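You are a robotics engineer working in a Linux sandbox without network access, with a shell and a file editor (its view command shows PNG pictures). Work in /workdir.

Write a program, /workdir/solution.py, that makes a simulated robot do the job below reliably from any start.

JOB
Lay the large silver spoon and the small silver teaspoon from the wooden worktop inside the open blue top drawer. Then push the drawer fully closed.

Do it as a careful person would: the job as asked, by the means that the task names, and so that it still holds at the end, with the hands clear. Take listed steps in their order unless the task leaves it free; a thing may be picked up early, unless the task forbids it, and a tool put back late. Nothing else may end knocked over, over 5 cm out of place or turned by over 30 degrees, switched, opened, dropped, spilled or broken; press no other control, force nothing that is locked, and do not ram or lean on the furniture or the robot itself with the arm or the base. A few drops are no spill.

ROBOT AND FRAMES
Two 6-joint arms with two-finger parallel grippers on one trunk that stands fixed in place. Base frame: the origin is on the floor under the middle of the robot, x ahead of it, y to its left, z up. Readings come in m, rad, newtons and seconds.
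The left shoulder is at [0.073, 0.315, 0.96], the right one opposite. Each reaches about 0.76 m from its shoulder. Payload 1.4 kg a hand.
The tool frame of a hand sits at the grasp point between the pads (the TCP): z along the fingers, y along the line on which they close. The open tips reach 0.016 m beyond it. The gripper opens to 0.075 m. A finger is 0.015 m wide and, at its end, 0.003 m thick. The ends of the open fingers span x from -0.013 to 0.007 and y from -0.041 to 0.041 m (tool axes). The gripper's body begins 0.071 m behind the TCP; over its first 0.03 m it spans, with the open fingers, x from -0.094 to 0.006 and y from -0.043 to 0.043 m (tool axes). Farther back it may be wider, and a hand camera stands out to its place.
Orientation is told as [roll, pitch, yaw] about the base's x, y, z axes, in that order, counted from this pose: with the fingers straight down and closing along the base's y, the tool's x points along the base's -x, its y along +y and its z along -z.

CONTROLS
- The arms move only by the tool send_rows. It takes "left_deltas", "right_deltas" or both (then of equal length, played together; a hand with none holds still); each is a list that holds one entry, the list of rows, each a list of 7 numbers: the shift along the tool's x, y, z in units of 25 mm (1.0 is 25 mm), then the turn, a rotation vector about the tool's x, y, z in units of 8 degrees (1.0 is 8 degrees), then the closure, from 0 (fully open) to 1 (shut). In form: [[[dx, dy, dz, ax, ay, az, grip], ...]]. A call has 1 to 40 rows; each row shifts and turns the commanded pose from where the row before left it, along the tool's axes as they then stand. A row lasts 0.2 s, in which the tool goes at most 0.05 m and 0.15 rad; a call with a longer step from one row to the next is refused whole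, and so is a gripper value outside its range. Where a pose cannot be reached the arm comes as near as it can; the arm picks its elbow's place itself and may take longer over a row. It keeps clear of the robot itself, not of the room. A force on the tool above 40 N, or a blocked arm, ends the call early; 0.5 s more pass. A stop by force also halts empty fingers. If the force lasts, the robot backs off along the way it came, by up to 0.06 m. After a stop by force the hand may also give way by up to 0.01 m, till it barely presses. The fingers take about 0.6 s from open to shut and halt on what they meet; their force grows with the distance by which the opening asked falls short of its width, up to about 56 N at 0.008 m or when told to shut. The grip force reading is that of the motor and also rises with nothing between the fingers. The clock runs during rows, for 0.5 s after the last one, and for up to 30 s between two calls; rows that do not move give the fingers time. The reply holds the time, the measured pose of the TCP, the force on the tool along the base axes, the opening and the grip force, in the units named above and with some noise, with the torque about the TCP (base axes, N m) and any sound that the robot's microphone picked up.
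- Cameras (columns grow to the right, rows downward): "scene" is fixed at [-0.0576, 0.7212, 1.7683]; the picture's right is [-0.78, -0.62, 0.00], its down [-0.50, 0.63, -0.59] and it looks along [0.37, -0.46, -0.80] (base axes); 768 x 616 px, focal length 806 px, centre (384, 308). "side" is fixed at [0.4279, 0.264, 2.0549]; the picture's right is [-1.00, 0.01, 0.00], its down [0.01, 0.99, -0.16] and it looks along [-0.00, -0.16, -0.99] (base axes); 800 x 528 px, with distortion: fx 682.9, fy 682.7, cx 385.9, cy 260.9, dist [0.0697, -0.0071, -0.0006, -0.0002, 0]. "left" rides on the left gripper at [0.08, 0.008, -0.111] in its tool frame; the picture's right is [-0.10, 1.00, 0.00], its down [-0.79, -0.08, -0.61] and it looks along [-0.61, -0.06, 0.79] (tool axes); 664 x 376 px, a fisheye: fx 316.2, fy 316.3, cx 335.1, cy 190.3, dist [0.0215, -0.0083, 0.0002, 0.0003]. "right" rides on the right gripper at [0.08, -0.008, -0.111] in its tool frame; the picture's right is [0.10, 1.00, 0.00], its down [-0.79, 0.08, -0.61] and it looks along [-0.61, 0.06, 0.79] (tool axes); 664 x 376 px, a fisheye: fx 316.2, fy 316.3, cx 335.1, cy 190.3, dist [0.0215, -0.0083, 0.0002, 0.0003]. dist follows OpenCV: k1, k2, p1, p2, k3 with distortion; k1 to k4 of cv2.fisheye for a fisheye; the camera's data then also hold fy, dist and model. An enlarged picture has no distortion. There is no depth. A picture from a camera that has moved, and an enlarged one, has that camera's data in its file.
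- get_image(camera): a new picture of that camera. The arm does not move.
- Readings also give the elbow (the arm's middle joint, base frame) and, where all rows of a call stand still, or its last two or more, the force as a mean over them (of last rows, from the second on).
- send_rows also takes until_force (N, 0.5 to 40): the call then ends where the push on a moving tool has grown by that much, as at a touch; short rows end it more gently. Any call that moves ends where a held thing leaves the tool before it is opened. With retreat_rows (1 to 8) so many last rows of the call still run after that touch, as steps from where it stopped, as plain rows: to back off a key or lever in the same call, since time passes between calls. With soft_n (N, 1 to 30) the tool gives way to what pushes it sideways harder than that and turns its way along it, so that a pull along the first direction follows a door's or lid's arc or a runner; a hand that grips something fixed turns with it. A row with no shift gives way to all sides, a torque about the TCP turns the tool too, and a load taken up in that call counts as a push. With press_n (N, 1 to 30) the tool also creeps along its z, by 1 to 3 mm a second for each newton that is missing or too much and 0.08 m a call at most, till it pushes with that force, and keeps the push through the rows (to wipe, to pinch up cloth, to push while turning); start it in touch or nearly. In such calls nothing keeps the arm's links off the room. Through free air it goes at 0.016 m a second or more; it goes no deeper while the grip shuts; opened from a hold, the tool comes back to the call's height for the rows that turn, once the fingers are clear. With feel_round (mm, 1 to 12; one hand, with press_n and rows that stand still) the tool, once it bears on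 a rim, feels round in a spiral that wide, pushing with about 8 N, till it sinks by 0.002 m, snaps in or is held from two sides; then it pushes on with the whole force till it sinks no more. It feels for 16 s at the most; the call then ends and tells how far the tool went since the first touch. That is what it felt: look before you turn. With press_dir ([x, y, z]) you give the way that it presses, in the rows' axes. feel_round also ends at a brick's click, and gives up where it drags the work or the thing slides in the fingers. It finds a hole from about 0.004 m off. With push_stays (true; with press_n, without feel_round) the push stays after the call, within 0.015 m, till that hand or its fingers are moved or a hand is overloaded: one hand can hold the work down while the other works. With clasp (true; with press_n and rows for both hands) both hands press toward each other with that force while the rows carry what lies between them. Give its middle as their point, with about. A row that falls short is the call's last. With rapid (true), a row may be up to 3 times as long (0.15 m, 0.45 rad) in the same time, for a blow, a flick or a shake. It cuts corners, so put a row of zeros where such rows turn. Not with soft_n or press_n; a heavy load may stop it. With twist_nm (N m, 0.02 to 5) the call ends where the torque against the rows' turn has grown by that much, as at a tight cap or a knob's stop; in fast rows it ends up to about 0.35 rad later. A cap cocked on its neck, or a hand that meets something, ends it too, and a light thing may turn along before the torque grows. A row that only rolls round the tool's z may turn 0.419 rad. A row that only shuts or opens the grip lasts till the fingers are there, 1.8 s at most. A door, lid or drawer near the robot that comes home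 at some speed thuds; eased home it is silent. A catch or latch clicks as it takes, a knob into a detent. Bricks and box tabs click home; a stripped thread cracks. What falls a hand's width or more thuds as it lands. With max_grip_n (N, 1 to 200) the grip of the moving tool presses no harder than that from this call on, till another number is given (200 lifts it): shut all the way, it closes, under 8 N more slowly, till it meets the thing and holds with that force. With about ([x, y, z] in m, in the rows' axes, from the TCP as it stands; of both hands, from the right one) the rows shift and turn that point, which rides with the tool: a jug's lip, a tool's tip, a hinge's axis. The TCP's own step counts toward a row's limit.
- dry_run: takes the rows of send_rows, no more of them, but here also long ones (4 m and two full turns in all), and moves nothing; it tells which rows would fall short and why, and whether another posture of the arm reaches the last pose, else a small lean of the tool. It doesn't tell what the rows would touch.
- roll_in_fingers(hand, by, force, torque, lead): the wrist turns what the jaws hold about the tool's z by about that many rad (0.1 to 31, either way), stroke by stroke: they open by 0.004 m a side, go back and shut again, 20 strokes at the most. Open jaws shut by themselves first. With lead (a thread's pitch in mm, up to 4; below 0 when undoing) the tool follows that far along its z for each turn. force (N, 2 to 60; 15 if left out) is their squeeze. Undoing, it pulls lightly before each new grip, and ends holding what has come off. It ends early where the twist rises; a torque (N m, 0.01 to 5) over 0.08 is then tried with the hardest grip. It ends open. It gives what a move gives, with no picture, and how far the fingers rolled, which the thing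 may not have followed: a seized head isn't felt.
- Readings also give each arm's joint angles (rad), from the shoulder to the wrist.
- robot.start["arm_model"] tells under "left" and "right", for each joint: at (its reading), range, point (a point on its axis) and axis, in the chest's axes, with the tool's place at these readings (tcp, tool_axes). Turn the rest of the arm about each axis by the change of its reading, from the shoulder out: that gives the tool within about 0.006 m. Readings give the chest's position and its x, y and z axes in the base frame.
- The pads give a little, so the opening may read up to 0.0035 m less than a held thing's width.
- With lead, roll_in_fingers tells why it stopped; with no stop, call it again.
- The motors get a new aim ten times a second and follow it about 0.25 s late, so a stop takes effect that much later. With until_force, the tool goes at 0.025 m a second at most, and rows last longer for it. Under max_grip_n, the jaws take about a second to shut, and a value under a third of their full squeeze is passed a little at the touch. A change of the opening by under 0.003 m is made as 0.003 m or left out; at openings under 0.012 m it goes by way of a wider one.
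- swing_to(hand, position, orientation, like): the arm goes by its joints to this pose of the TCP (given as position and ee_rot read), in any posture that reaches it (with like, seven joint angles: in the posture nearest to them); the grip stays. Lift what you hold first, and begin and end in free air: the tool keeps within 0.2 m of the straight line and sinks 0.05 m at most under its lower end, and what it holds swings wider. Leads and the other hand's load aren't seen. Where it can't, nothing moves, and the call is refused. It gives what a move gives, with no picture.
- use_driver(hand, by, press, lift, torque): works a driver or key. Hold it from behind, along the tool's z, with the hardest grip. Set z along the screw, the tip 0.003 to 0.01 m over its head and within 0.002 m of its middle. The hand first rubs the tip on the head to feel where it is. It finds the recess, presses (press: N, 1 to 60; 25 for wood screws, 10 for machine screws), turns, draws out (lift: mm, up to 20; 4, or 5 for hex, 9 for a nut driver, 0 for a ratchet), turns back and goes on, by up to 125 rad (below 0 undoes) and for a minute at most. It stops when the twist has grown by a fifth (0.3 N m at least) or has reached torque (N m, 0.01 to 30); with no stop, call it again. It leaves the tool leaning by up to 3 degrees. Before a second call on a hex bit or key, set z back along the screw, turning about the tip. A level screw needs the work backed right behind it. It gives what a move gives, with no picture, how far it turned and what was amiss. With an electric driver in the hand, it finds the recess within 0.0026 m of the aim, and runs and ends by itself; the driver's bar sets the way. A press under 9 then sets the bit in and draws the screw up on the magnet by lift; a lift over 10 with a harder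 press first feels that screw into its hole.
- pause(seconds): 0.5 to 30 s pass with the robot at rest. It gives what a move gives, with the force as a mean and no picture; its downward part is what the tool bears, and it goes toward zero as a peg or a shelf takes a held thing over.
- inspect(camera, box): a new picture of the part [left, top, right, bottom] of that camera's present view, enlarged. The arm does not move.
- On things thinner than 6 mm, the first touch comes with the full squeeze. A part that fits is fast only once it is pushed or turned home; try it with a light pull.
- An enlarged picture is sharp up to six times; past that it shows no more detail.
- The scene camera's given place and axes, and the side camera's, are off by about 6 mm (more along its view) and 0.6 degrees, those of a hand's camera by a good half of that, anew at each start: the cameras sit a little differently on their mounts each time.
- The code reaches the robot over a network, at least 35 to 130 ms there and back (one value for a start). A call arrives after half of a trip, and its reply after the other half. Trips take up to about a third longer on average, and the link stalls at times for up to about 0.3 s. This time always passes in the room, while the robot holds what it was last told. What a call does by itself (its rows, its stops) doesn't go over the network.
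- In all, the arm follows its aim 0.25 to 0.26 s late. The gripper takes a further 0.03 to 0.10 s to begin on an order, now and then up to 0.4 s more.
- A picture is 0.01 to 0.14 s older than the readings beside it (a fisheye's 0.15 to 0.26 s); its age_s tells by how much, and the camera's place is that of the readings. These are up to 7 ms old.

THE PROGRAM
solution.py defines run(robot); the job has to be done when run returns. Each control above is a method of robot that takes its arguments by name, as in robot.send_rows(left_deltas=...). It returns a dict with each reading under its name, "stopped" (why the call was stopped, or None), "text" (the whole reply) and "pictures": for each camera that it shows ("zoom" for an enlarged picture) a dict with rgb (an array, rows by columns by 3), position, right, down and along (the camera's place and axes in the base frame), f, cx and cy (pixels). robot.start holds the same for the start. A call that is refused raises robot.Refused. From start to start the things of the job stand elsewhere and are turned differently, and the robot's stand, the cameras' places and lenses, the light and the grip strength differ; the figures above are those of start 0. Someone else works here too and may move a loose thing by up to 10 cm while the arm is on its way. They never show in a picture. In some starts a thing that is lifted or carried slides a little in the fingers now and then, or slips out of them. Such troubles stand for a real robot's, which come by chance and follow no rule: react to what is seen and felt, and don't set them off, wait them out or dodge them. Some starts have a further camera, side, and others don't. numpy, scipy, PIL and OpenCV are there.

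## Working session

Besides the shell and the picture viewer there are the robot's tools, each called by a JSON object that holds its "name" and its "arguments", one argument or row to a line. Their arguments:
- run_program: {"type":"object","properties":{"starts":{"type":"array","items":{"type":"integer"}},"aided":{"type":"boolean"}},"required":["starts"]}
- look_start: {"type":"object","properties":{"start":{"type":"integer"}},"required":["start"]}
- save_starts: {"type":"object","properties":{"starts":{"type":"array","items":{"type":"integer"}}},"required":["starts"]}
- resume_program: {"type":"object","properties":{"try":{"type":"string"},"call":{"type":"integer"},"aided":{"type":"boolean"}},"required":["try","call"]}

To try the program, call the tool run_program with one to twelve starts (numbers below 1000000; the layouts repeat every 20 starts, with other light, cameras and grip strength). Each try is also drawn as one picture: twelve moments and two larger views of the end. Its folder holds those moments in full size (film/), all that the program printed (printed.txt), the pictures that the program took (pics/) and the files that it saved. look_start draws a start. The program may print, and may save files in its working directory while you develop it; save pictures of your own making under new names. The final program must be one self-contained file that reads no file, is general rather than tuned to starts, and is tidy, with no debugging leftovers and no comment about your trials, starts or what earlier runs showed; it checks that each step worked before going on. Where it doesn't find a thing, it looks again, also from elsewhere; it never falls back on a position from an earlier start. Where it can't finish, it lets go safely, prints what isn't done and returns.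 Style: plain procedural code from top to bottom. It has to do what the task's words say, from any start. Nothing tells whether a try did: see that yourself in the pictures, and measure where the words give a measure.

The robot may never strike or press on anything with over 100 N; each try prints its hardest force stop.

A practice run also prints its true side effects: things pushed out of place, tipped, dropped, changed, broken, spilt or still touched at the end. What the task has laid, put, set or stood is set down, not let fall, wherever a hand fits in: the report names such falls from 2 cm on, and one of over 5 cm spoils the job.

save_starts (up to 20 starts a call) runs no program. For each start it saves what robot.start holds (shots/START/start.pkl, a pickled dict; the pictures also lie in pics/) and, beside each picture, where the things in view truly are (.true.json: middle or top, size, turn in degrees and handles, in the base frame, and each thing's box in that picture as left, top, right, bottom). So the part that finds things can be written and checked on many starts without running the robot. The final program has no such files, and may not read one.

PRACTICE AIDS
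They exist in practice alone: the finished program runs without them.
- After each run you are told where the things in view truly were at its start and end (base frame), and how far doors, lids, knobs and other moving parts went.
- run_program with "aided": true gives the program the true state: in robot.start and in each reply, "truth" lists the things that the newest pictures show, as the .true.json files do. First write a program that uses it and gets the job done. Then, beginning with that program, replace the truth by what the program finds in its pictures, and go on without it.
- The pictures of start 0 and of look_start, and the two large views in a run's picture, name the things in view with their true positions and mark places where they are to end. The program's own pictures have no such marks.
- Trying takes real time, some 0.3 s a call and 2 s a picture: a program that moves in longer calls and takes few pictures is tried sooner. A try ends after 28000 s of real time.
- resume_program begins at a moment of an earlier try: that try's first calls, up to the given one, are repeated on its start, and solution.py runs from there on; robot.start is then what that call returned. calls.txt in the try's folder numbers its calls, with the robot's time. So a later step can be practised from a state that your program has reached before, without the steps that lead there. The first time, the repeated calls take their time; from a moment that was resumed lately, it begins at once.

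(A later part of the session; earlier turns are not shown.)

```bash
cd /workdir; grep -v "^  #\|   look" runs/028_start413/trace.txt | grep "GAIN\|EVENT\|TRACK" | cut -c1-150 | head -24; echo ...; grep -v "^  #\|   look" runs/028_start413/trace.txt | grep "EVENT\|TRACK\|PLAN" | cut -c1-150 | tail -8; echo; grep "GAIN\|EVENT\|TRACK" runs/028_start402/trace.txt | cut -c1-150; ls runs/028_start413 | grep track | tr '\n' ' '
```

```text
GAIN 1.6664008208598649
TRACK hover spo k[-110   89  908] y359.3 s0.20(0.22 0.38 0.12) err[-3 -9] 4.4 step [ 1.4 -1.7 -0.8] tip [-0.29  4.86 29.15]
TRACK hover spo k[-109   89  907] y359.9 s0.18(0.25 0.38 0.09) err[ -2 -10] 5.0 step [ 0.8 -0.7 -1.8] tip [-0.26  0.8  30.79]
TRACK touch spo k[-107   92  903] y357.8 s0.16(0.18 0.33 0.09) err[ -4 -11] 4.9 step [1.4 3.5 1.5] tip [-0.24  1.95  4.39]
TRACK touch spo k[-105   95  903] y360.0 s0.02(-0.01 0.08 -0.04) err[ -8 -11] 8.1 step [3.6 6.6 1.8] tip [-0.26  0.69  3.83]
EVENT grip_spoon False o0.0260 spo k[-98 106 919] y352 t4 tea k[-124  159  917] y183 t0
TRACK hover spo k[-102  102  903] y352.5 s0.21(0.19 0.16 0.24) err[-4 -4] 0.6 step [-1.5  4.1 -4.8] tip [-0.26 -4.13 33.35]
EVENT grip_spoon False o0.0268 spo k[-98 106 919] y352 t2 tea k[-124  159  917] y183 t0
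TRACK hover spo k[-99  97 905] y356.3 s0.19(0.15 0.40 0.12) err[-1 -9] 4.4 step [ 1.4 -2.2 -1. ] tip [-0.27  7.62 34.17]
TRACK hover spo k[-96  96 904] y356.6 s0.13(0.19 0.36 0.05) err[  2 -10] 4.7 step [ 2.7 -0.8 -1.3] tip [-0.29  0.79 27.87]
TRACK touch spo k[-94 103 901] y356.7 s0.24(0.24 0.04 0.36) err[-1 -8] 7.8 step [2.  7.3 0.8] tip [-0.25  1.31  5.29]
TRACK touch spo k[-99  95 897] y355.9 s0.12(0.04 0.20 0.10) err[ -5 -14] 6.0 step [-2.8 -1.2 -1.9] tip [-0.26 -0.1   7.41]
EVENT grip_spoon False o0.0000 spo k[-94 109 919] y350 t17 tea k[-124  159  917] y183 t0
TRACK hover tea k[-120  147  908] y183.3 s0.41(0.38 0.32 0.46) err[-3 12] 0.4 step [-8.7  7.8 -0.3] tip [ 0.4  -5.31 38.72]
TRACK hover tea k[-121  150  907] y185.5 s0.35(0.33 0.22 0.43) err[-2 10] 2.6 step [ 0.6 -2.6 -0.7] tip [ 0.35  3.53 35.15]
EVENT rake_spoon None o0.0000 spo k[-94 109 919] y350 t17 tea k[-122  155  917] y172 t13
TRACK hover spo k[-98 101 913] y347.6 s0.13(0.09 0.15 0.11) err[-3 -9] -2.3 step [-4.3  0.5  2.4] tip [ 0.37 -3.87 31.72]
EVENT rake_spoon None o0.0000 spo k[-94 109 919] y350 t17 tea k[-122  155  917] y172 t13
TRACK hover spo k[-94 102 910] y349.8 s0.10(0.05 0.13 0.08) err[ 1 -7] -0.1 step [-0.2  1.9 -0.9] tip [ 0.33 -7.07 31.33]
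EVENT rake_spoon None o0.0000 spo k[-94 109 919] y350 t17 tea k[-122  155  917] y172 t13
TRACK hover spo k[-89 101 915] y348.3 s0.14(0.15 0.22 0.09) err[ 6 -7] -1.6 step [5.3 2.5 3.4] tip [ 0.31 -5.8  31.71]
EVENT rake_spoon None o0.0000 spo k[-94 109 919] y350 t17 tea k[-122  155  917] y172 t13
TRACK hover spo k[-99 101 914] y347.7 s0.15(0.08 0.19 0.14) err[-3 -9] -2.2 step [-4.7  0.4  2.7] tip [ 0.36 -4.31 31.8 ]
EVENT rake_spoon None o0.0000 spo k[-94 109 919] y350 t17 tea k[-122  155  917] y172 t13
...
PLAN teaspoon cost 21.9 rake a0.33 l38 pull [-0.14  0.02]
TRACK hover spo k[-89 108 911] y349.9 s0.14(0.28 0.25 0.06) err[5 0] 0.0 step [ 3.8  9.4 -0. ] tip [  0.32 -16.    36.07]
TRACK hover spo k[-86 107 912] y350.2 s0.16(0.19 0.24 0.11) err[ 8 -1] 0.3 step [ 3.2 -0.9  1. ] tip [ 0.33 -4.39 30.47]
EVENT rake_spoon None o0.0000 spo k[-94 109 919] y350 t17 tea k[-122  155  917] y172 t13
PLAN spoon cost 18.2 rake a0.33 l46 pull [-0.12 -0.02]
PLAN teaspoon cost 21.9 rake a0.33 l38 pull [-0.14  0.02]
TRACK hover spo k[-94  93 907] y349.3 s0.31(0.35 0.43 0.23) err[  3 -16] -0.6 step [ 1.7 -6.9 -3.7] tip [ 0.32  2.87 40.91]
EVENT rake_spoon None o0.0000 spo k[-92 113 919] y353 t17 tea k[-122  155  917] y172 t13

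GAIN 2.0262746756510097
TRACK hover spo k[-237  115  912] y208.0 s0.04(0.11 0.13 0.00) err[-3 -3] -0.1 step [-4.5 -0.1 -1.2] tip [-0.23 -0.4  26.49]
EVENT grip_spoon False o0.0262 spo k[-238  111  919] y208 t0 tea k[-52  46 917] y181 t0
TRACK hover spo k[-243  114  914] y211.4 s0.05(0.21 0.26 0.00) err[ 2 -5] 3.4 step [-0.5 -4.6 -0.5] tip [-0.26  6.65 40.31]
EVENT grip_spoon False o0.0266 spo k[-238  111  919] y208 t0 tea k[-52  46 917] y181 t0
TRACK hover spo k[-240  109  915] y209.0 s0.05(0.22 0.26 0.00) err[2 1] 1.0 step [0.6 3.1 1.2] tip [-0.26 -2.58 28.61]
EVENT grip_spoon False o0.0266 spo k[-238  111  919] y208 t0 tea k[-52  46 917] y181 t0
TRACK hover tea k[-51  44 918] y181.2 s0.43(0.51 0.43 0.38) err[-1  2] 0.2 step [-2.   2.6  1.3] tip [ 0.37 -0.05 22.82]
EVENT rake_spoon None o0.0000 spo k[-238  111  919] y208 t0 tea k[-175   64  925] y178 t17
TRACK hover spo k[-237  110  913] y208.3 s0.06(0.32 0.29 0.00) err[-1  1] 0.3 step [-2.2  1.6  1.1] tip [-0.24 -1.42 34.47]
TRACK touch spo k[-238  109  914] y208.1 s0.32(0.32 0.42 0.26) err[0 2] 0.1 step [1.2 0.4 0.1] tip [-0.26  0.51  4.83]
EVENT grip_spoon True o0.0096 spo k[-237  110  919] y207 t0 tea k[-185   65  917] y186 t13
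EVENT set_down True o0.0096 spo k[-78 -95 768] y180 t1 tea k[-185   65  917] y186 t13
TRACK hover tea k[-184   67  919] y185.9 s0.23(0.23 0.25 0.21) err[-1 -2] -0.1 step [-3.4 -0.8  3.1] tip [-0.23  0.58 27.65]
EVENT grip_spoon False o0.0192 spo k[-78 -94 768] y180 t4 tea k[-185   65  917] y186 t13
TRACK hover tea k[-183   64  918] y187.0 s0.28(0.39 0.27 0.22) err[-2  2] 1.0 step [-6.5  1.3 -1.2] tip [-0.19 -1.68 34.38]
TRACK hover tea k[-180   63  916] y187.2 s0.28(0.32 0.20 0.27) err[-5  2] 1.2 step [-3.5  0.6 -2. ] tip [-0.21 -0.74 32.07]
TRACK touch tea k[-178   63  914] y187.6 s0.29(0.41 0.31 0.22) err[-7  3] 1.6 step [-1.4  0.6 -0.7] tip [-0.24  1.6   5.89]
EVENT grip_spoon True o0.0016 spo k[-78 -94 768] y180 t4 tea k[-180   64  921] y177 t87
EVENT set_down True o0.0016 spo k[-78 -94 768] y180 t4 tea k[ -52 -153  772] y180 t87
EVENT push_home True o0.0000 spo k[-79 232 769] y180 t17 tea k[-52 183 767] y172 t18
ov_036_track.jpg ov_038_track.jpg ov_044_track.jpg ov_051_track.jpg ov_066_track.jpg ov_077_track.jpg ov_079_track.jpg ov_085_track.jpg ov_092_track.jpg ov_122_track.jpg ov_125_track.jpg ov_174_track.jpg ov_195_track.jpg ov_218_track.jpg ov_242_track.jpg ov_267_track.jpg ov_289_track.jpg ov_311_track.jpg ov_334_track.jpg ov_356_track.jpg ov_378_track.jpg ov_400_track.jpg ov_423_track.jpg ov_445_track.jpg ov_467_track.jpg ov_470_track.jpg ov_494_track.jpg 
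```

```bash
cd /workdir/dev && cat build.sh && wc -l parts/* && cat parts/00_head* parts/10_cam* parts/20_drawer*
```

```text
cd /workdir/dev; cat parts/*.py > sol.py
if [ "$1" = final ]; then cp sol.py ../solution.py; else cat parts/*.py footer_log.py footer_trace.py > ../solution.py; fi
   38 parts/00_head.py
   70 parts/10_cam.py
  154 parts/20_drawer.py
  222 parts/30_arm.py
   94 parts/35_handcam.py
  199 parts/40_spoon.py
  233 parts/50_plan.py
  306 parts/60_job.py
 1316 total
"""Lay the spoon and the teaspoon from the worktop in the open drawer, then push it shut.

The left arm does the work. A fixed camera finds the drawer, the hand's camera finds the
spoons and guides each grasp, and every height is taken by touch. A spoon that lies too far
away to be gripped is first drawn nearer with the fingertips; one that was moved or has slipped
from the fingers is looked for and taken again.

The "kitchen frame" has its origin under the worktop's front edge at the drawer's middle:
u runs to the right along the edge, v into the worktop, z up from the floor. Lengths are in m.
"""
import re
from types import SimpleNamespace

import cv2
import numpy as np
from scipy.optimize import minimize
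from scipy.spatial.transform import Rotation

UP = np.array([0.0, 0.0, 1.0])

WORKTOP_Z, WORKTOP_UNDER_Z = 0.91, 0.87
DRAWER_FLOOR_Z, DRAWER_WALL_Z = 0.76, 0.842
FRONT_FOOT_Z, FRONT_TOP_Z = 0.725, 0.867
FRONT_HALF, INSIDE_HALF = 0.298, 0.2615
SINK_U = -0.44
SHUT_V = 0.038      # the drawer's face lies this far under the worktop when it is shut

# Boxes (low corner, high corner, kitchen frame) that the arm keeps out of: the cabinets and
# the side wall, and the parts of the worktop on which other things stand.
WALLS = np.array([
    [[-2.0, SHUT_V, 0.0], [0.35, 0.62, WORKTOP_UNDER_Z]],
    [[0.35, -2.0, 0.0], [1.0, 1.0, 3.0]],
])
CLUTTER = np.array([
    [[-0.39, 0.265, WORKTOP_Z], [0.35, 0.62, 1.11]],
    [[0.09, 0.06, WORKTOP_Z], [0.35, 0.62, 1.18]],
    [[-0.15, 0.185, WORKTOP_Z], [-0.04, 0.3, 0.932]],
])

# ---------------------------------------------------------------- general helpers

def combinations(*values):
    return [grid.ravel() for grid in np.meshgrid(*values, indexing="ij")]


def climb(merit, start, steps):
    """The nearest peak of a function and its height."""
    simplex = start + np.vstack([np.zeros(len(steps)), np.diag(steps)])
    result = minimize(lambda values: -merit(values), start, method="Nelder-Mead",
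                      options=dict(initial_simplex=simplex, xatol=2e-4, fatol=1e-3, maxfev=300))
    return result.x, -result.fun


# ---------------------------------------------------------------- cameras

def take_picture(robot, camera):
    """A new picture with its camera's data, and a mask that hides nothing."""
    cam = robot.get_image(camera=camera)["pictures"][camera]
    return {**cam, "mask": np.ones(cam["rgb"].shape[:2], np.uint8)}


def camera_axes(cam):
    return np.array([cam["right"], cam["down"], cam["along"]], float)


def project(cam, points):
    """Pixels at which a camera shows points of the base frame."""
    x, y, z = np.moveaxis((points - cam["position"]) @ camera_axes(cam).T, -1, 0)
    if cam.get("model") == "fisheye":
        radius = np.hypot(x, y) + 1e-12
        angle = np.arctan2(radius, z)
        scale = angle * np.polyval([*cam["dist"][::-1], 1.0], angle ** 2) / radius
        x, y = x * scale, y * scale
    else:
        z = np.maximum(z, 1e-3)
        x, y = x / z, y / z
        if "dist" in cam:
            k1, k2, _, _, k3 = cam["dist"]
            scale = np.polyval([k3, k2, k1, 1.0], np.minimum(x * x + y * y, 2.0))
            x, y = x * scale, y * scale
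    return np.stack([cam["cx"] + cam["f"] * x, cam["cy"] + cam.get("fy", cam["f"]) * y], -1)


def sight_lines(cam, pixels):
    """Unit vectors along which a camera sees pixels."""
    matrix = np.array([[cam["f"], 0, cam["cx"]], [0, cam.get("fy", cam["f"]), cam["cy"]], [0, 0, 1]])
    undistort = cv2.fisheye.undistortPoints if cam.get("model") == "fisheye" else cv2.undistortPoints
    flat = undistort(np.float64(pixels).reshape(-1, 1, 2), matrix, np.float64(cam.get("dist", np.zeros(5))))
    lines = np.insert(flat.reshape(-1, 2), 2, 1, axis=1) @ camera_axes(cam)
    return (lines / np.linalg.norm(lines, axis=1)[:, None]).reshape(np.shape(pixels)[:-1] + (3,))


def sample(cam, image, points):
    """Values of an image of that camera at points of the base frame; 0 outside of it."""
    pixels = project(cam, points).astype(np.float32)
    values = cv2.remap(image, pixels.reshape(len(pixels), -1, 2), None, cv2.INTER_LINEAR)
    return values.reshape(pixels.shape[:-1] + image.shape[2:])


def level_axes(yaw):
    """Rows: the level direction at that yaw, the one to its left, and up."""
    c, s = np.cos(yaw), np.sin(yaw)
    return np.array([[c, s, 0.0], [-s, c, 0.0], [0.0, 0.0, 1.0]])


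def log_colour(rgb, blur):
    return np.log(cv2.GaussianBlur(rgb.astype(np.float32), (0, 0), blur) + 12.0)


# ---------------------------------------------------------------- finding the drawer

def furniture(front):
    """Boxes (low corner, high corner) in the kitchen frame, with the drawer's face at v = front."""
    wall = INSIDE_HALF + 0.015
    return np.array([
        [[-2.0, 0.0, WORKTOP_UNDER_Z], [0.345, 0.62, WORKTOP_Z]],
        [[-FRONT_HALF, front, FRONT_FOOT_Z], [FRONT_HALF, front + 0.019, FRONT_TOP_Z]],
        [[-wall, front + 0.019, 0.748], [-INSIDE_HALF, front + 0.5, DRAWER_WALL_Z]],
        [[INSIDE_HALF, front + 0.019, 0.748], [wall, front + 0.5, DRAWER_WALL_Z]],
        [[-0.1, front - 0.041, 0.790], [0.1, front - 0.029, 0.802]],
        [[-wall, front + 0.019, 0.748], [wall, front + 0.033, DRAWER_WALL_Z]],
        [[-wall, front + 0.019, 0.748], [wall, front + 0.5, DRAWER_FLOOR_Z]],
    ])


def make_kitchen(x, y, yaw, front):
    return SimpleNamespace(origin=np.array([x, y, 0.0]), yaw=yaw, axes=level_axes(yaw), front=front)


def to_base(kitchen, points):
    return kitchen.origin + np.asarray(points, float) @ kitchen.axes


def to_kitchen(kitchen, points):
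    return (points - kitchen.origin) @ kitchen.axes.T


def guess_kitchens(cam):
    """Likeliest places where a wooden edge, a pale gap and a blue strip run side by side."""
    colour = log_colour(cam["rgb"], 0.8)
    warmth = colour[..., 0] - colour[..., 2]
    warmth -= np.percentile(warmth, 35)
    wood, blue = np.clip((warmth - 0.15) / 0.25, 0, 1), np.clip((-warmth - 0.15) / 0.25, 0, 1)
    pale = (1 - wood - blue) * np.clip(cam["rgb"].max(2) / 60.0, 0, 1)
    kinds = np.dstack([wood, blue, pale]).astype(np.float32)
    cell, middle = 0.007, np.array([0.4, 0.15, 0.0])
    steps = np.arange(-0.8, 0.8, cell)
    u, v = np.meshgrid(steps, steps)
    gaps = np.arange(round(0.15 / cell), round(0.44 / cell))

    def band(image, half, near, far):
        size = (round(2 * half / cell), round((far - near) / cell))
        mean = cv2.blur(np.ascontiguousarray(image), size, borderType=cv2.BORDER_CONSTANT)
        return np.roll(mean, -round((near + far) / 2 / cell), 0)

    guesses = []
    for yaw in np.radians(np.arange(-180, 180, 3)):
        axes = level_axes(yaw)
        grid = middle + np.stack([u, v, 0 * u], -1) @ axes
        low = sample(cam, kinds, grid + UP * FRONT_TOP_Z)
        high = sample(cam, kinds, grid + UP * WORKTOP_Z)
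        rim = np.where((v > (cam["position"] - middle) @ axes[1])[..., None], low, high)
        edge = (band(rim[..., 0], 0.3, 0, 0.021) + band(high[..., 0], 0.3, 0.01, 0.07)
                - 2 * band(rim[..., 0], 0.3, -0.028, 0) - 2 * band(rim[..., 0], 0.3, -0.14, 0))
        edge[(grid @ axes[1] < 0.25) | (np.linalg.norm(grid, axis=2) > 1.0)] = -9
        front = (2 * band(low[..., 1], FRONT_HALF, 0, 0.021) - band(low[..., 1], 0.24, 0.028, 0.049)
                 + band(low[..., 2], 0.24, 0.028, 0.15))
        fronts = np.stack([np.roll(front, gap, 0) for gap in gaps])
        total = edge + fronts.max(0)
        at = np.unravel_index(total.argmax(), total.shape)
        guesses.append((total[at], *grid[at][:2], yaw, -cell * gaps[fronts[(..., *at)].argmax()]))
    guesses = np.array(guesses)
    score = guesses[:, 0]
    peaks = guesses[(score >= np.roll(score, 1)) & (score > np.roll(score, -1))]
    return peaks[np.argsort(-peaks[:, 0])[:2]]


def in_sight(points, eye, front):
    """Whether no furniture stands between points and an eye (all in the kitchen frame)."""
    boxes = np.vstack([furniture(front), [[[-2, SHUT_V, 0], [0.32, 0.6, WORKTOP_UNDER_Z]]]])
    points, eye = points[..., None, None, :], eye[..., None, None, :]
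    reach = (boxes + [[0.001], [-0.001]] - points) / (eye - points)
    enter, leave = reach.min(-2).max(-1), reach.max(-2).min(-1)
    return ~np.any((enter < leave) & (leave > 0), -1)


def furniture_edges(front, eye):
    """Points on the furniture's edges that can be seen from eye, their directions, and
    whether they slide with the drawer (all in the kitchen frame)."""
    points, directions, slides = [], [], []
    for index, box in enumerate(furniture(front)[:5]):
        low, high = np.maximum(box[0], [-0.6, -1, 0]), np.minimum(box[1], [1, 0.25, 1])
        for axis in range(3):
            for corner in ((0, 0), (0, 1), (1, 0), (1, 1)):
                start = np.where(np.insert(corner, axis, 0), high, low)
                spacing = 0.02 if axis == 0 else 0.008
                for along in np.arange(low[axis] + 0.004, high[axis], spacing):
                    points.append(np.where(np.arange(3) == axis, along, start))
                    directions.append(np.eye(3)[axis])
                    slides.append(index > 0)
    seen = in_sight(np.array(points), eye, front)
    return np.array(points)[seen], np.array(directions)[seen], np.array(slides)[seen]


def edge_maps(cam, spread):
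    """For each of 12 directions, how clearly the picture has an edge that runs that way."""
    colour = log_colour(cam["rgb"], 0.8)
    gx, gy = (cv2.Sobel(colour, cv2.CV_32F, *order) / 8 for order in ((1, 0), (0, 1)))
    maps = []
    for angle in np.arange(12) * np.pi / 12:
        across = np.abs(gy * np.cos(angle) - gx * np.sin(angle)).max(2)
        along = np.abs(gx * np.cos(angle) + gy * np.sin(angle)).max(2)
        strength = np.maximum(across - 2.5 * along, 0) * cam["mask"]
        strength = cv2.GaussianBlur((strength / (strength + 0.03)).astype(np.float32), (0, 0), spread)
        maps.append(strength - cv2.GaussianBlur(strength, (0, 0), 12))
    return np.array(maps)


def fit_kitchen(cam, start, u_range, v_range):
    """Lay the furniture's edges on the picture, near a first guess: how well they fit, and where."""
    coarse, fine = edge_maps(cam, 2.5), edge_maps(cam, 1.0)
    points, directions, slides = furniture_edges(start.front, to_kitchen(start, cam["position"]))

    def agreement(change, maps):
        du, dv, turn, slide, dz = change
        axes = level_axes(start.yaw + turn)
        world = to_base(start, [du, dv, dz]) + (points + np.outer(slides, [0, slide, 0])) @ axes
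        pixels = project(cam, world)
        run = project(cam, world + 0.005 * directions @ axes) - pixels
        way = np.round(np.arctan2(run[:, 1], run[:, 0]) * 12 / np.pi).astype(int) % 12
        x, y = np.round(pixels).astype(int).T
        shown = (x >= 0) & (y >= 0) & (x < maps.shape[2]) & (y < maps.shape[1])
        return maps[way[shown], y[shown], x[shown]].sum() / len(points) - (dz / 0.15) ** 2

    def refine(change):
        for maps, step in ((coarse, 0.008), (fine, 0.003)):
            change, score = climb(lambda change: agreement(change, maps), change, step * np.array([1, 1, 2, 1, 1]))
        return score, change

    tries = np.transpose(combinations(np.arange(-u_range, u_range, 0.007), np.arange(-v_range, v_range, 0.007),
                                      [-0.02, 0, 0.02], [0, 0.008], [0]))
    tries = sorted(tries, key=lambda change: -agreement(change, coarse))
    score, (du, dv, turn, slide, _) = max(map(refine, tries[:60:6]), key=lambda fit: fit[0])
    return score, make_kitchen(*to_base(start, [du, dv, 0])[:2], start.yaw + turn, start.front + slide)


def edge_shows(cam, kitchen):
    """Whether a picture has wood just behind the worktop's edge and none in the drawer before it."""
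    colour = log_colour(cam["rgb"], 0.8)
    image = np.dstack([colour[..., 0] - colour[..., 2], cam["mask"]])
    warmth = []
    for v, z in (([0.02, 0.04], WORKTOP_Z), ([-0.06, -0.04], WORKTOP_UNDER_Z)):
        values = sample(cam, image, to_base(kitchen, np.transpose(combinations(np.linspace(-0.25, 0.25, 50), v, [z]))))
        seen = values[values[:, 1] > 0.98, 0]
        warmth.append(np.median(seen) if len(seen) > 10 else np.nan)
    return warmth[0] - warmth[1] > 0.2


def find_kitchen(cam):
    """The kitchen's place as one picture shows it."""
    fits = [fit_kitchen(cam, make_kitchen(*guess[1:]), 0.28, 0.014) for guess in guess_kitchens(cam)]
    return max(fits, key=lambda fit: fit[0])[1]
```

```bash
cd /workdir/dev && cat parts/30_arm* parts/35_handcam* parts/40_spoon*
```

```text
# ---------------------------------------------------------------- the arm's geometry

ARM_BASE = np.array([0.06, 0.30, 0.96])
SHOULDER_OUT, UPPER_ARM, FOREARM, FOREARM_KINK, WRIST_LINK = 0.02, 0.264, 0.2523, 0.2402, 0.074
WRIST_TO_TCP = np.array([0.044, 0.0, 0.1662])
JOINT_LOW = np.array([-2.583, -1.536, 0.035, -1.536, 0.035, -2.059])
JOINT_HIGH = np.array([3.019, 2.059, 3.054, 1.536, 3.107, 2.059])
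TOOL_DOWN = np.diag([-1.0, 1.0, -1.0])
FINGER_TIP = np.array([0.0, 0.0, 0.016])
CAMERA_BALL = np.array([0.088, 0.009, -0.121, 0.015])
FULL_OPENING = 0.075
TRUNK_BOX = np.array([[[-0.08, -0.45, 0.82], [0.17, 0.45, 0.87]]])


def tool_rotation(heading, lean, roll=0.0):
    """Tool axes (columns) with the fingers leaning from straight down towards the heading."""
    angles = np.stack(np.broadcast_arrays(heading, roll, -np.asarray(lean)), -1)
    turn = Rotation.from_euler("ZXY", angles.reshape(-1, 3)).as_matrix()
    return turn.reshape(angles.shape[:-1] + (3, 3)) @ TOOL_DOWN


def level(heading):
    return np.stack([np.cos(heading), np.sin(heading), np.zeros_like(heading)], -1)


def joints_for(position, rotation):
    """Joint angles for tool poses, and whether each lies well within the arm's range."""
    x, y, z = np.moveaxis(rotation, -1, 0)
    wrist = position - rotation @ WRIST_TO_TCP - ARM_BASE
    azimuth = np.arctan2(wrist[..., 1], wrist[..., 0])
    out, side = level(azimuth), level(azimuth + np.pi / 2)
    pitch = np.arctan2((z * out).sum(-1), z[..., 2]) % (2 * np.pi)
    radius = np.hypot(wrist[..., 0], wrist[..., 1]) - SHOULDER_OUT - WRIST_LINK * np.sin(pitch)
    height = wrist[..., 2] - WRIST_LINK * np.cos(pitch)
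    span = np.hypot(radius, height)
    bend = np.arccos(np.clip((span ** 2 - UPPER_ARM ** 2 - FOREARM ** 2) / (2 * UPPER_ARM * FOREARM), -1, 1))
    shoulder = np.arctan2(radius, height) - np.arctan2(FOREARM * np.sin(bend), UPPER_ARM + FOREARM * np.cos(bend))
    elbow = bend + FOREARM_KINK
    hinge = np.sin(pitch)[..., None] * UP - np.cos(pitch)[..., None] * out
    joints = np.stack([-azimuth, shoulder, elbow, pitch - shoulder - elbow,
                       np.pi / 2 + np.arcsin(np.clip((z * side).sum(-1), -1, 1)),
                       np.arctan2(-(y * hinge).sum(-1), -(x * hinge).sum(-1))], -1)
    in_range = np.all((joints > JOINT_LOW + 0.06) & (joints < JOINT_HIGH - 0.06), -1)
    return joints, in_range & (span < UPPER_ARM + FOREARM - 0.006) & (np.abs(joints[..., 4] - np.pi / 2) < 1.2)


def arm_pose(joints):
    """Tool position and axes, elbow, wrist and wrist motor for joint angles."""
    turn, shoulder, elbow, pitch, sway, roll = np.moveaxis(joints, -1, 0)
    out, side = level(-turn), level(np.pi / 2 - turn)

    def link(angle):
        return np.sin(angle)[..., None] * out + np.cos(angle)[..., None] * UP

    elbow_at = ARM_BASE + SHOULDER_OUT * out + UPPER_ARM * link(shoulder)
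    wrist_at = elbow_at + FOREARM * link(shoulder + elbow - FOREARM_KINK)
    hand, hinge = link(shoulder + elbow + pitch), link(shoulder + elbow + pitch - np.pi / 2)
    sway, roll = sway[..., None], roll[..., None]
    z, y = np.sin(sway) * hand - np.cos(sway) * side, np.sin(sway) * side + np.cos(sway) * hand
    rotation = np.stack([-np.cos(roll) * hinge - np.sin(roll) * y, np.cos(roll) * y - np.sin(roll) * hinge, z], -1)
    centre = wrist_at + WRIST_LINK * hand
    return centre + rotation @ WRIST_TO_TCP, rotation, elbow_at, wrist_at, centre + 0.06 * hinge


def arm_balls(joints, opening):
    """Centres and radii of balls that cover the arm, all but the last 3 cm of the fingers."""
    position, rotation, elbow, wrist, motor = arm_pose(joints)
    finger = [(-0.035, 0.004, -0.028, 0.012), (-0.008, 0.004, -0.04, 0.012), (-0.055, 0.008, -0.048, 0.014),
              (-0.076, 0.010, -0.066, 0.014), (-0.03, 0.012, -0.062, 0.014)]
    hand = [(x, side * (opening / 2 + y), z, radius) for x, y, z, radius in finger for side in (-1, 1)]
    hand += [(x, y, -0.086, 0.016) for x in (-0.08, -0.044, -0.008) for y in (-0.034, 0.034)]
    hand += [(-0.044, 0, -0.12, 0.033), (-0.044, 0, -0.166, 0.035), (0.04, 0.005, -0.121, 0.008), CAMERA_BALL]
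    hand = np.array(hand)
    links = [motor] + [wrist + share * (elbow - wrist) for share in (0, 0.25, 0.5, 0.75, 1)]
    centres = np.concatenate([position[..., None, :] + hand[:, :3] @ np.swapaxes(rotation, -1, -2),
                              np.stack(links, -2)], -2)
    return centres, np.concatenate([hand[:, 3], np.full(len(links), 0.042)])


def box_distance(points, boxes):
    """Distance from each point to the nearest box; negative inside."""
    nearest = np.inf
    for low, high in boxes:
        beyond = np.maximum(low - points, points - high)
        distance = np.linalg.norm(np.maximum(beyond, 0), axis=-1) + np.minimum(beyond.max(-1), 0)
        nearest = np.minimum(nearest, distance)
    return nearest


def clearance(kitchen, joints, opening):
    """Least distance between the arm and the room (but for the drawer's floor) or the trunk."""
    centres, radii = arm_balls(joints, opening)
    boxes = np.vstack([furniture(kitchen.front)[:-1], WALLS, CLUTTER])
    distance = np.minimum(box_distance(to_kitchen(kitchen, centres), boxes), box_distance(centres, TRUNK_BOX))
    return (distance - radii).min(-1)


def azimuth_of(point):
    """The direction in which a point lies from the arm's base."""
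    return np.arctan2(point[..., 1] - ARM_BASE[1], point[..., 0] - ARM_BASE[0])


# ---------------------------------------------------------------- moving

def tool_pose(reading):
    rotation = Rotation.from_euler("xyz", reading["left_ee_rot"]).as_matrix() @ TOOL_DOWN
    return np.array(reading["left_position"]), rotation


def make_arm(robot):
    """The left arm: its newest reading, the pose and closure that it was last told, the turn
    from the told to the true tool, and the estimates of its camera's place on the mount."""
    position, rotation = tool_pose(robot.start)
    return SimpleNamespace(robot=robot, reading=robot.start, position=position, rotation=rotation,
                           grip=0.0, twist=np.eye(3), mounts=[])


def read_position(arm):
    return tool_pose(arm.reading)[0]


def within_reach(arm, position, rotation):
    """Whether the true tool can be brought to these poses."""
    return joints_for(position, arm.twist.T @ rotation)[1]


def send(arm, rows):
    """Play rows. If the robot ends them early, go on from where it stands and return False."""
    for first in range(0, len(rows), 40):
        arm.reading = arm.robot.send_rows(left_deltas=[rows[first:first + 40]])
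        shortfalls = re.findall(r"short by (\d+\.\d+) m", arm.reading["text"])
        if arm.reading["stopped"] or any(float(short) > 0.002 for short in shortfalls):
            arm.position, arm.rotation = tool_pose(arm.reading)
            return False
    return True


def follow(arm, poses, speed=0.15, rest=0):
    """Go through tool poses in straight lines, then stand for some rows."""
    rows = []
    for position, rotation in poses:
        offset, turn = position - arm.position, Rotation.from_matrix(arm.rotation.T @ rotation).as_rotvec()
        count = max(1, int(np.ceil(max(np.linalg.norm(offset) / (0.2 * speed), np.linalg.norm(turn) / 0.12))))
        for index in range(count):
            axes = arm.rotation @ Rotation.from_rotvec(turn * index / count).as_matrix()
            step = np.concatenate([offset @ axes / 0.025, np.degrees(turn) / 8]) / count
            rows.append([*step.tolist(), arm.grip])
        arm.position, arm.rotation = np.array(position), rotation
    return send(arm, rows + [[0.0] * 6 + [arm.grip]] * rest)


def shift(arm, offset, speed=0.1, rest=0):
    return follow(arm, [(arm.position + offset, arm.rotation)], speed, rest)


def settle_at(arm, position, rotation):
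    """Bring the true tool over a position and no lower than it, making up for the wrist's
    error and the joints' give."""
    arrived = follow(arm, [(position, arm.twist.T @ rotation)], speed=0.1, rest=1)
    for _ in range(4):
        miss = position - read_position(arm)
        miss[2] = miss[2] / 2 if miss[2] > 0.01 else 0.0
        if not arrived or (abs(miss @ rotation[:, 1]) < 0.0012 and np.linalg.norm(miss) < 0.004):
            break
        arrived = shift(arm, np.clip(0.8 * miss, -0.01, 0.01), speed=0.015, rest=1)
    return arrived


def set_opening(arm, opening):
    grip = float(np.clip(1 - opening / FULL_OPENING, 0, 1))
    if grip != arm.grip:
        arm.grip = grip
        follow(arm, [], rest=4)


def holding(arm):
    return arm.grip == 1 and arm.reading["left_opening"] > 0.0008


def joint_steps(stops):
    """Small steps of the joint angles from the first of some postures through the others."""
    return np.vstack([np.linspace(start, end, int(np.abs(end - start).max() / 0.07) + 2)[1:]
                      for start, end in zip(stops, stops[1:])])


def joint_path(stops):
    """The tool's poses along those steps."""
    return list(zip(*arm_pose(joint_steps(stops))[:2]))


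def folded(azimuth):
    """Joint angles with the hand drawn in high above the trunk."""
    return np.array([-azimuth, -0.35, 1.75, 1.25, np.pi / 2, 0.0])


def travel(arm, kitchen, goal):
    """Go to joint angles through free air, folding the arm on the way if need be."""
    start = joints_for(arm.position, arm.rotation)[0]
    routes = [[start, goal], [start, folded(-start[0]), goal], [start, folded(-goal[0]), goal],
              [start, folded(-start[0]), folded(-goal[0]), goal]]

    def room(route):
        steps = joint_steps(route)
        position, rotation = arm_pose(steps)[:2]
        tips = box_distance(to_kitchen(kitchen, position + rotation @ FINGER_TIP), furniture(kitchen.front))
        return round(min(clearance(kitchen, steps, FULL_OPENING).min(), tips.min() - 0.01, 0.04), 2)

    return follow(arm, joint_path(max(routes, key=room)), speed=0.22, rest=1)


def lower_to_touch(arm, expected):
    """Lower the tool in steps until it stays behind its command; the higher above the expected
    height, the farther behind. False if nothing bears it down to a little under that height."""
    height = read_position(arm)[2]
    while min(height, arm.position[2] + 0.02) > expected - 0.03:
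        if not shift(arm, -0.01 * UP, speed=0.025):
            return False
        before, height = height, read_position(arm)[2]
        if before - height < 0.003 and height - arm.position[2] > np.clip(height - expected - 0.005, 0.008, 0.03):
            return True
    return False


# ---------------------------------------------------------------- the hand's camera

# A finger's outline as the hand's camera sees it, in tool axes, y counted from its pad.
FINGER_OUTLINE = np.array([[-0.0423, 0.0, -0.045], [-0.0118, 0.0, 0.0032], [0.006, 0.0003, 0.017],
                           [0.006, 0.0038, 0.0163], [0.006, 0.0085, -0.0101], [0.006, 0.0233, -0.045]])


def finger_points(points, opening, side):
    return (np.asarray(points) + [0, opening / 2, 0]) * [1, side, 1]


def mount_error(cam, position, rotation, opening):
    """How far the camera sits from its given place, in tool axes, going by the dark fingers."""
    brightness = log_colour(cam["rgb"], 0.8).mean(2)
    corners = np.arange(len(FINGER_OUTLINE))
    outline = np.transpose([np.interp(np.linspace(0, corners[-1], 41), corners, axis) for axis in FINGER_OUTLINE.T])

    def contrast(error, gap):
        total = 0.0
        for side in (-1, 1):
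            pixels = project(cam, position + (finger_points(outline, opening, side) - error) @ rotation.T)
            outward = side * np.gradient(pixels, axis=0)[:, ::-1] * [1, -1]
            outward *= gap / np.linalg.norm(outward, axis=1)[:, None]
            beside = np.float32([pixels + outward, pixels - outward])
            outer, inner = cv2.remap(brightness, beside, None, cv2.INTER_LINEAR)
            total += np.tanh((outer - inner) / 0.6).mean()
        return total

    steps = np.arange(-0.01, 0.0101, 0.002)
    error = max(np.transpose(combinations(steps, steps, [-0.005, 0, 0.005])), key=lambda error: contrast(error, 2.5))
    return climb(lambda error: contrast(error, 1.2), error, [0.002] * 3)[0]


def hand_mask(cam, position, rotation, opening):
    """1 where the picture shows the room, 0 where the hand or the lens's rim hides it."""
    height, width = cam["rgb"].shape[:2]
    columns, rows = np.meshgrid(np.arange(width) - cam["cx"], np.arange(height) - cam["cy"])
    mask = (np.hypot(columns, rows) < 1.1 * cam["f"]).astype(np.uint8)
    root = [[0.006, 0.028, -0.06], [0.006, 0.015, -0.074], [-0.09, 0.0, -0.074]]
    parts = [finger_points([*FINGER_OUTLINE, *root], opening, side) for side in (-1, 1)]
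    parts.append([[x, y, z] for x in (0.006, -0.09) for y in (-0.046, 0.046) for z in (-0.064, -0.13)])
    for part in parts:
        corners = project(cam, position + np.array(part) @ rotation.T)
        cv2.fillConvexPoly(mask, cv2.convexHull(np.round(corners).astype(np.int32)), 0)
    return cv2.erode(mask, np.ones((5, 5), np.uint8))


def wrist_error(cam, kitchen):
    """The turn from the hand's read orientation to its true one: it makes the straight
    lines of the picture run along the kitchen's axes."""
    grey = (60 * log_colour(cam["rgb"], 0.5).mean(2) - 140).clip(0, 255).astype(np.uint8)
    found = cv2.createLineSegmentDetector(quant=1.0).detect(grey)[0]
    ends = np.zeros((0, 2, 2)) if found is None else found.reshape(-1, 2, 2)
    x, y = ends.mean(1).astype(int).T
    ends = ends[(np.linalg.norm(ends[:, 0] - ends[:, 1], axis=1) > 12) & (cam["mask"][y, x] > 0)]
    if len(ends) < 10:
        return np.eye(3)
    first, last = np.moveaxis(sight_lines(cam, ends), 1, 0)
    length = np.linalg.norm(first - last, axis=1)
    normal, middle = np.cross(first, last) / length[:, None], (first + last) / 2

    def cost(turn, spread):
        axes = Rotation.from_rotvec(-turn).apply(kitchen.axes)
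        miss = (normal @ axes.T) ** 2 / (1.05 - (middle @ axes.T) ** 2)
        width = spread ** 2 + (0.001 / length) ** 2
        return 0.05 * (turn @ turn) / 0.07 ** 2 - (length * np.exp(-miss.min(1) / (2 * width))).sum()

    turn = np.zeros(3)
    for spread in (0.06, 0.03, 0.012):
        turn = minimize(cost, turn, args=(spread,)).x
    return Rotation.from_rotvec(turn).as_matrix()


def true_view(cam, position, rotation, opening, mount, kitchen):
    """A hand's picture with its camera put right, a mask, and the tool's pose as it shows it."""
    cam = {**cam, "position": cam["position"] + rotation @ mount}
    cam["mask"] = hand_mask(cam, position, rotation, opening)
    turn = wrist_error(cam, kitchen)
    axes = {name: turn @ cam[name] for name in ("right", "down", "along")}
    return {**cam, **axes, "position": position + turn @ (cam["position"] - position),
            "tool": (position, turn @ rotation)}


def look(arm, kitchen):
    """Take a picture from the hand, and learn from it how the true tool is turned."""
    cam = take_picture(arm.robot, "left")
    hand = (*tool_pose(arm.reading), arm.reading["left_opening"])
    if arm.grip < 1:
        arm.mounts.append(mount_error(cam, *hand))
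    view = true_view(cam, *hand, np.median(arm.mounts, 0), kitchen)
    arm.twist = view["tool"][1] @ arm.rotation.T
    return view


# ---------------------------------------------------------------- finding a spoon

SPOON_LENGTHS = {"spoon": 0.189, "teaspoon": 0.14}
BOWL = 0.33     # the bowl's deepest point, in shares of the length from the spoon's middle

# Scores of a fit to a picture: beyond doubt, good enough, and worth a closer look if nothing else shows.
CLEAR, GOOD, FAINT = 0.46, 0.42, 0.35

# Steps in log brightness and in two hues that stand out on the worktop and on the drawer's floor.
WOOD_STEPS, PLAIN_STEPS = (0.35, 0.18, 0.1), (0.3, 0.055, 0.04)

# One side of a spoon, in shares of its length: along it towards the bowl, across it, and up.
SPOON_SIDE = np.array([
    [-0.500, 0.000, 0.014], [-0.492, 0.019, 0.014], [-0.470, 0.031, 0.012], [-0.423, 0.031, 0.009],
    [-0.317, 0.029, 0.016], [-0.212, 0.025, 0.033], [-0.106, 0.021, 0.054], [0.000, 0.016, 0.073],
    [0.079, 0.013, 0.086], [0.132, 0.014, 0.089], [0.169, 0.019, 0.084], [0.185, 0.037, 0.079],
    [0.212, 0.066, 0.072], [0.254, 0.090, 0.067], [0.302, 0.102, 0.067], [0.340, 0.103, 0.067],
    [0.386, 0.095, 0.067], [0.439, 0.073, 0.067], [0.476, 0.045, 0.067], [0.500, 0.000, 0.067]])


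def make_spoon(name, centre, yaw):
    """A spoon that lies with its middle over a point of the floor, its bowl pointing along yaw."""
    return SimpleNamespace(name=name, length=SPOON_LENGTHS[name], centre=np.array(centre), yaw=yaw)


def on_worktop(spoon):
    return spoon.centre[2] > DRAWER_WALL_Z


def spoon_point(spoon, along):
    """The floor under a spoon at shares of its length from the middle."""
    return spoon.centre + np.multiply.outer(along, spoon.length * level(spoon.yaw))


def by_edge(kitchen, spoon, along):
    """Whether those points of a spoon lie right at the worktop's edge."""
    return on_worktop(spoon) & (to_kitchen(kitchen, spoon_point(spoon, along))[..., 1] < 0.025)


def spoon_distance(points, spoon):
    """How far points lie beside a spoon's outline, seen from above."""
    along, across, _ = np.moveaxis((points - spoon.centre) @ level_axes(spoon.yaw).T / spoon.length, -1, 0)
    beside = np.maximum(np.abs(across) - np.interp(along, *SPOON_SIDE.T[:2]), 0)
    return spoon.length * np.hypot(np.maximum(np.abs(along) - 0.5, 0), beside)


def spoon_outline(length):
    """Points evenly spaced round a spoon, in its own axes, and the outward direction at each."""
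    ring = length * np.vstack([SPOON_SIDE, SPOON_SIDE[-2::-1] * [1, -1, 1]])
    way = np.concatenate([[0], np.cumsum(np.linalg.norm(np.diff(ring, axis=0), axis=1))])
    marks = np.linspace(0, way[-1], 120, endpoint=False)
    points = np.transpose([np.interp(marks, way, axis) for axis in ring.T])
    outward = np.cross(UP, np.roll(points, -1, 0) - np.roll(points, 1, 0))
    return points, outward / np.linalg.norm(outward, axis=1)[:, None]


def unlike(first, second):
    step = first - second
    square = step[..., 0] ** 2 + step[..., 1] ** 2 + step[..., 2] ** 2
    return square / (1 + square)


def shades(cam, floor_points):
    """Five values a pixel: brightness and two hues, scaled so that a step of 1 stands out,
    1 where the room is seen, and how unlike the pixel is to the floor around it."""
    steps = WOOD_STEPS if floor_points[0, 2] > DRAWER_WALL_Z else PLAIN_STEPS
    weights = np.array([[1 / 3, 1 / 3, 1 / 3], [1, 0, -1], [-0.5, 1, -0.5]]) / np.vstack(steps)
    values = (log_colour(cam["rgb"], 0.8) @ weights.T).astype(np.float32)
    seen = cam["mask"].astype(np.float32)
    floor = sample(cam, np.dstack([values, seen]), floor_points)
    hue = np.median(floor[floor[..., 3] > 0.98][:, 1:3], 0) if floor[..., 3].max() > 0.98 else 0
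    share = (seen * np.exp(-((values[..., 1:] - hue) ** 2).sum(-1) / 2) + 1e-6)[..., None]
    sums = cv2.GaussianBlur(np.dstack([share * values, share]), (0, 0), 20)
    scale = np.float32([0.6, 1, 1])
    return np.dstack([values, seen, unlike(scale * values, scale * sums[..., :3] / sums[..., 3:])])


def edge_evidence(inner, near, far):
    """How much three shades look like a thing's inside and two of the even ground beside it."""
    step = np.minimum(unlike(inner, near), inner[..., 4])
    clutter = np.minimum(unlike(near, far), near[..., 4])
    return (inner[..., 3] * near[..., 3] > 0.98) * (step - 0.7 * clutter)


def both_parts(handle, bowl):
    """One score from the evidence for a handle and for a bowl: high only if both are."""
    return np.sqrt((np.maximum(handle, 0) + 0.01) * (np.maximum(bowl, 0) + 0.01))


def guess_spoons(cam, image, name, kitchen, area):
    """Likeliest poses of a spoon whose middle lies in a level area (two corners, kitchen frame)."""
    length, cell = SPOON_LENGTHS[name], 0.002
    margin = int(0.55 * length / cell) + 4
    columns, rows = ((area[1] - area[0])[:2] / cell).astype(int) + 1
    x, y = np.meshgrid(np.arange(-margin, columns + margin), np.arange(-margin, rows + margin))
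    grid = to_base(kitchen, area[0] + cell * np.stack([x, y, 0 * x], -1))
    stations = length * SPOON_SIDE[[2, 3, 4, 5, 6, 7, 9, 12, 13, 15, 17, 18]]
    layers = [np.asfortranarray(sample(cam, image, grid + height * UP)) for height in stations[:, 2]]
    best, best_yaw = np.zeros((rows, columns)), np.zeros((rows, columns))
    for yaw in np.radians(np.arange(0, 360, 4)):
        to_cells = level_axes(yaw - kitchen.yaw)[:2, :2] / cell
        found = []
        for (along, half, _), layer in zip(stations, layers):
            sides = []
            for side in (-1, 1):
                spots = [[along, side * across] for across in (max(half - 0.006, 0), half + 0.004, half + 0.009)]
                sides.append(edge_evidence(*(layer[y:y + rows, x:x + columns]
                                             for x, y in margin + np.round(spots @ to_cells).astype(int))))
            found.append(0.5 * np.minimum(*sides) + 0.25 * sum(sides))
        total = both_parts(np.mean(found[:7], 0) + 0.1, np.mean(found[7:], 0) + 0.1)
        best_yaw[total > best], best = yaw, np.maximum(best, total)
    peaks = (best == cv2.dilate(best, np.ones((9, 9)))) & (best > best.min())
    centres = grid[margin:-margin, margin:-margin][peaks]
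    free = box_distance(to_kitchen(kitchen, centres), CLUTTER) > 0
    order = np.argsort(-best[peaks][free])[:8]
    return [make_spoon(name, centre, yaw) for centre, yaw in zip(centres[free][order], best_yaw[peaks][free][order])]


def fit_spoon(cam, image, guess, leeway):
    """Lay a spoon's outline on the picture. Leeway tells by how much the guess may well be
    off: along the spoon, across it, in height and in yaw."""
    points, outward = spoon_outline(guess.length)
    axes = level_axes(guess.yaw)
    inward = np.abs(points[:, 1]) / np.maximum(np.abs(outward[:, 1]), 0.3) + 0.002 * np.abs(outward[:, 0])
    probes = points + 0.001 * np.array([0 * outward, outward, np.cross(UP, outward)])
    here, outside, ahead = project(cam, guess.centre + probes @ axes)
    run = np.linalg.norm(ahead - here, axis=1)
    pixel = np.clip(0.001 * run / np.abs(np.linalg.det(np.stack([outside - here, ahead - here], 1))), 0.0005, 0.003)
    sight = axes @ (guess.centre - cam["position"])

    def offset(change):
        return [*change[:2], 0] + change[2] * sight / sight[2]

    def shades_at(change, gap):
        steps = np.array([-np.minimum(gap, inward), gap, gap + 0.002 + 2 * pixel])
        spots = (points + steps[..., None] * outward) @ level_axes(guess.yaw + change[3])
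        return sample(cam, image, guess.centre + offset(change) @ axes + spots)

    def merit(change, gap):
        strain = (np.append(offset(change), change[3]) / leeway) ** 2
        return edge_evidence(*shades_at(change, gap)).mean() - 0.01 * (strain + 0.1 * strain ** 2).sum()

    wide, tight = 0.002 + 1.5 * pixel, 1.5 * pixel
    steps = np.arange(-2, 3)
    starts = np.transpose(combinations(0.006 * steps, 0.004 * steps, leeway[2] * steps[1:4], [0]))
    change = max(starts, key=lambda change: merit(change, wide))
    for gap in (wide, tight):
        change = climb(lambda change: merit(change, gap), change, [0.004, 0.002, leeway[2] / 2, 0.02])[0]
    inner, near, far = shades_at(change, 2.5 * pixel)
    weight = np.minimum(run, 0.7) / 0.7 * (inner[:, 3] * near[:, 3] > 0.98)
    found = weight * edge_evidence(inner, near, far)
    part = np.digitize(points[:, 0] / guess.length, [-0.25, 0.17])
    spoon = make_spoon(guess.name, guess.centre + offset(change) @ axes, guess.yaw + change[3])
    spoon.end, spoon.stem, spoon.bowl = np.bincount(part, found) / (np.bincount(part, weight) + 3)
    spoon.score = both_parts((spoon.end + spoon.stem) / 2, spoon.bowl)
    return spoon


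def level_mask(cam, kitchen, height):
    """1 where a picture sees down to a height without furniture in the way."""
    rows, columns = cam["mask"].shape
    lines = sight_lines(cam, np.dstack(np.meshgrid(np.arange(2, columns, 4), np.arange(2, rows, 4))))
    points = cam["position"] + lines * (height - cam["position"][2]) / np.minimum(lines[..., 2:], -0.01)
    clear = in_sight(to_kitchen(kitchen, points), to_kitchen(kitchen, cam["position"]), kitchen.front)
    return cv2.resize(cv2.erode(clear.astype(np.uint8), np.ones((3, 3))), (columns, rows)) * cam["mask"]


def find_spoons(cam, kitchen, area):
    """Fits of either spoon to what a picture shows in a level area.
    They score less close to other things, whose edges can look alike."""
    cam = {**cam, "mask": level_mask(cam, kitchen, area[0, 2] + 0.01)}
    floor = np.transpose(combinations(*np.linspace(*area, 30).T[:2], area[0, 2:]))
    image = shades(cam, to_base(kitchen, floor))
    fits = [fit_spoon(cam, image, guess, [0.05, 0.05, 0.008, 0.3])
            for name in SPOON_LENGTHS for guess in guess_spoons(cam, image, name, kitchen, area)]
    for spoon in fits:
        line = to_kitchen(kitchen, spoon_point(spoon, np.linspace(-0.5, 0.5, 5)) + 0.01 * UP)
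        spoon.score -= 0.1 * (box_distance(line, CLUTTER).min() < 0.01)
    return fits


def best_fits(fits, known, least=GOOD):
    """The best fit for each name that is not yet known; no two spoons share a bowl."""
    found = dict(known)
    for spoon in sorted(fits, key=lambda spoon: -spoon.score):
        apart = all(spoon_distance(spoon_point(spoon, BOWL), other) > 0.005 for other in found.values())
        if spoon.score > least and apart:
            found.setdefault(spoon.name, spoon)
    return {name: spoon for name, spoon in found.items() if name not in known}


def track_spoon(cam, kitchen, spoon, height_leeway):
    """The spoon fitted anew to a close picture."""
    u, v, z = to_kitchen(kitchen, spoon.centre)
    v = max(v, 0.055) if on_worktop(spoon) else v
    floor = np.transpose(combinations(u + np.linspace(-0.06, 0.06, 15), v + np.linspace(-0.05, 0.05, 15), [z]))
    return fit_spoon(cam, shades(cam, to_base(kitchen, floor)), spoon, [0.006, 0.008, height_leeway, 0.05])
```

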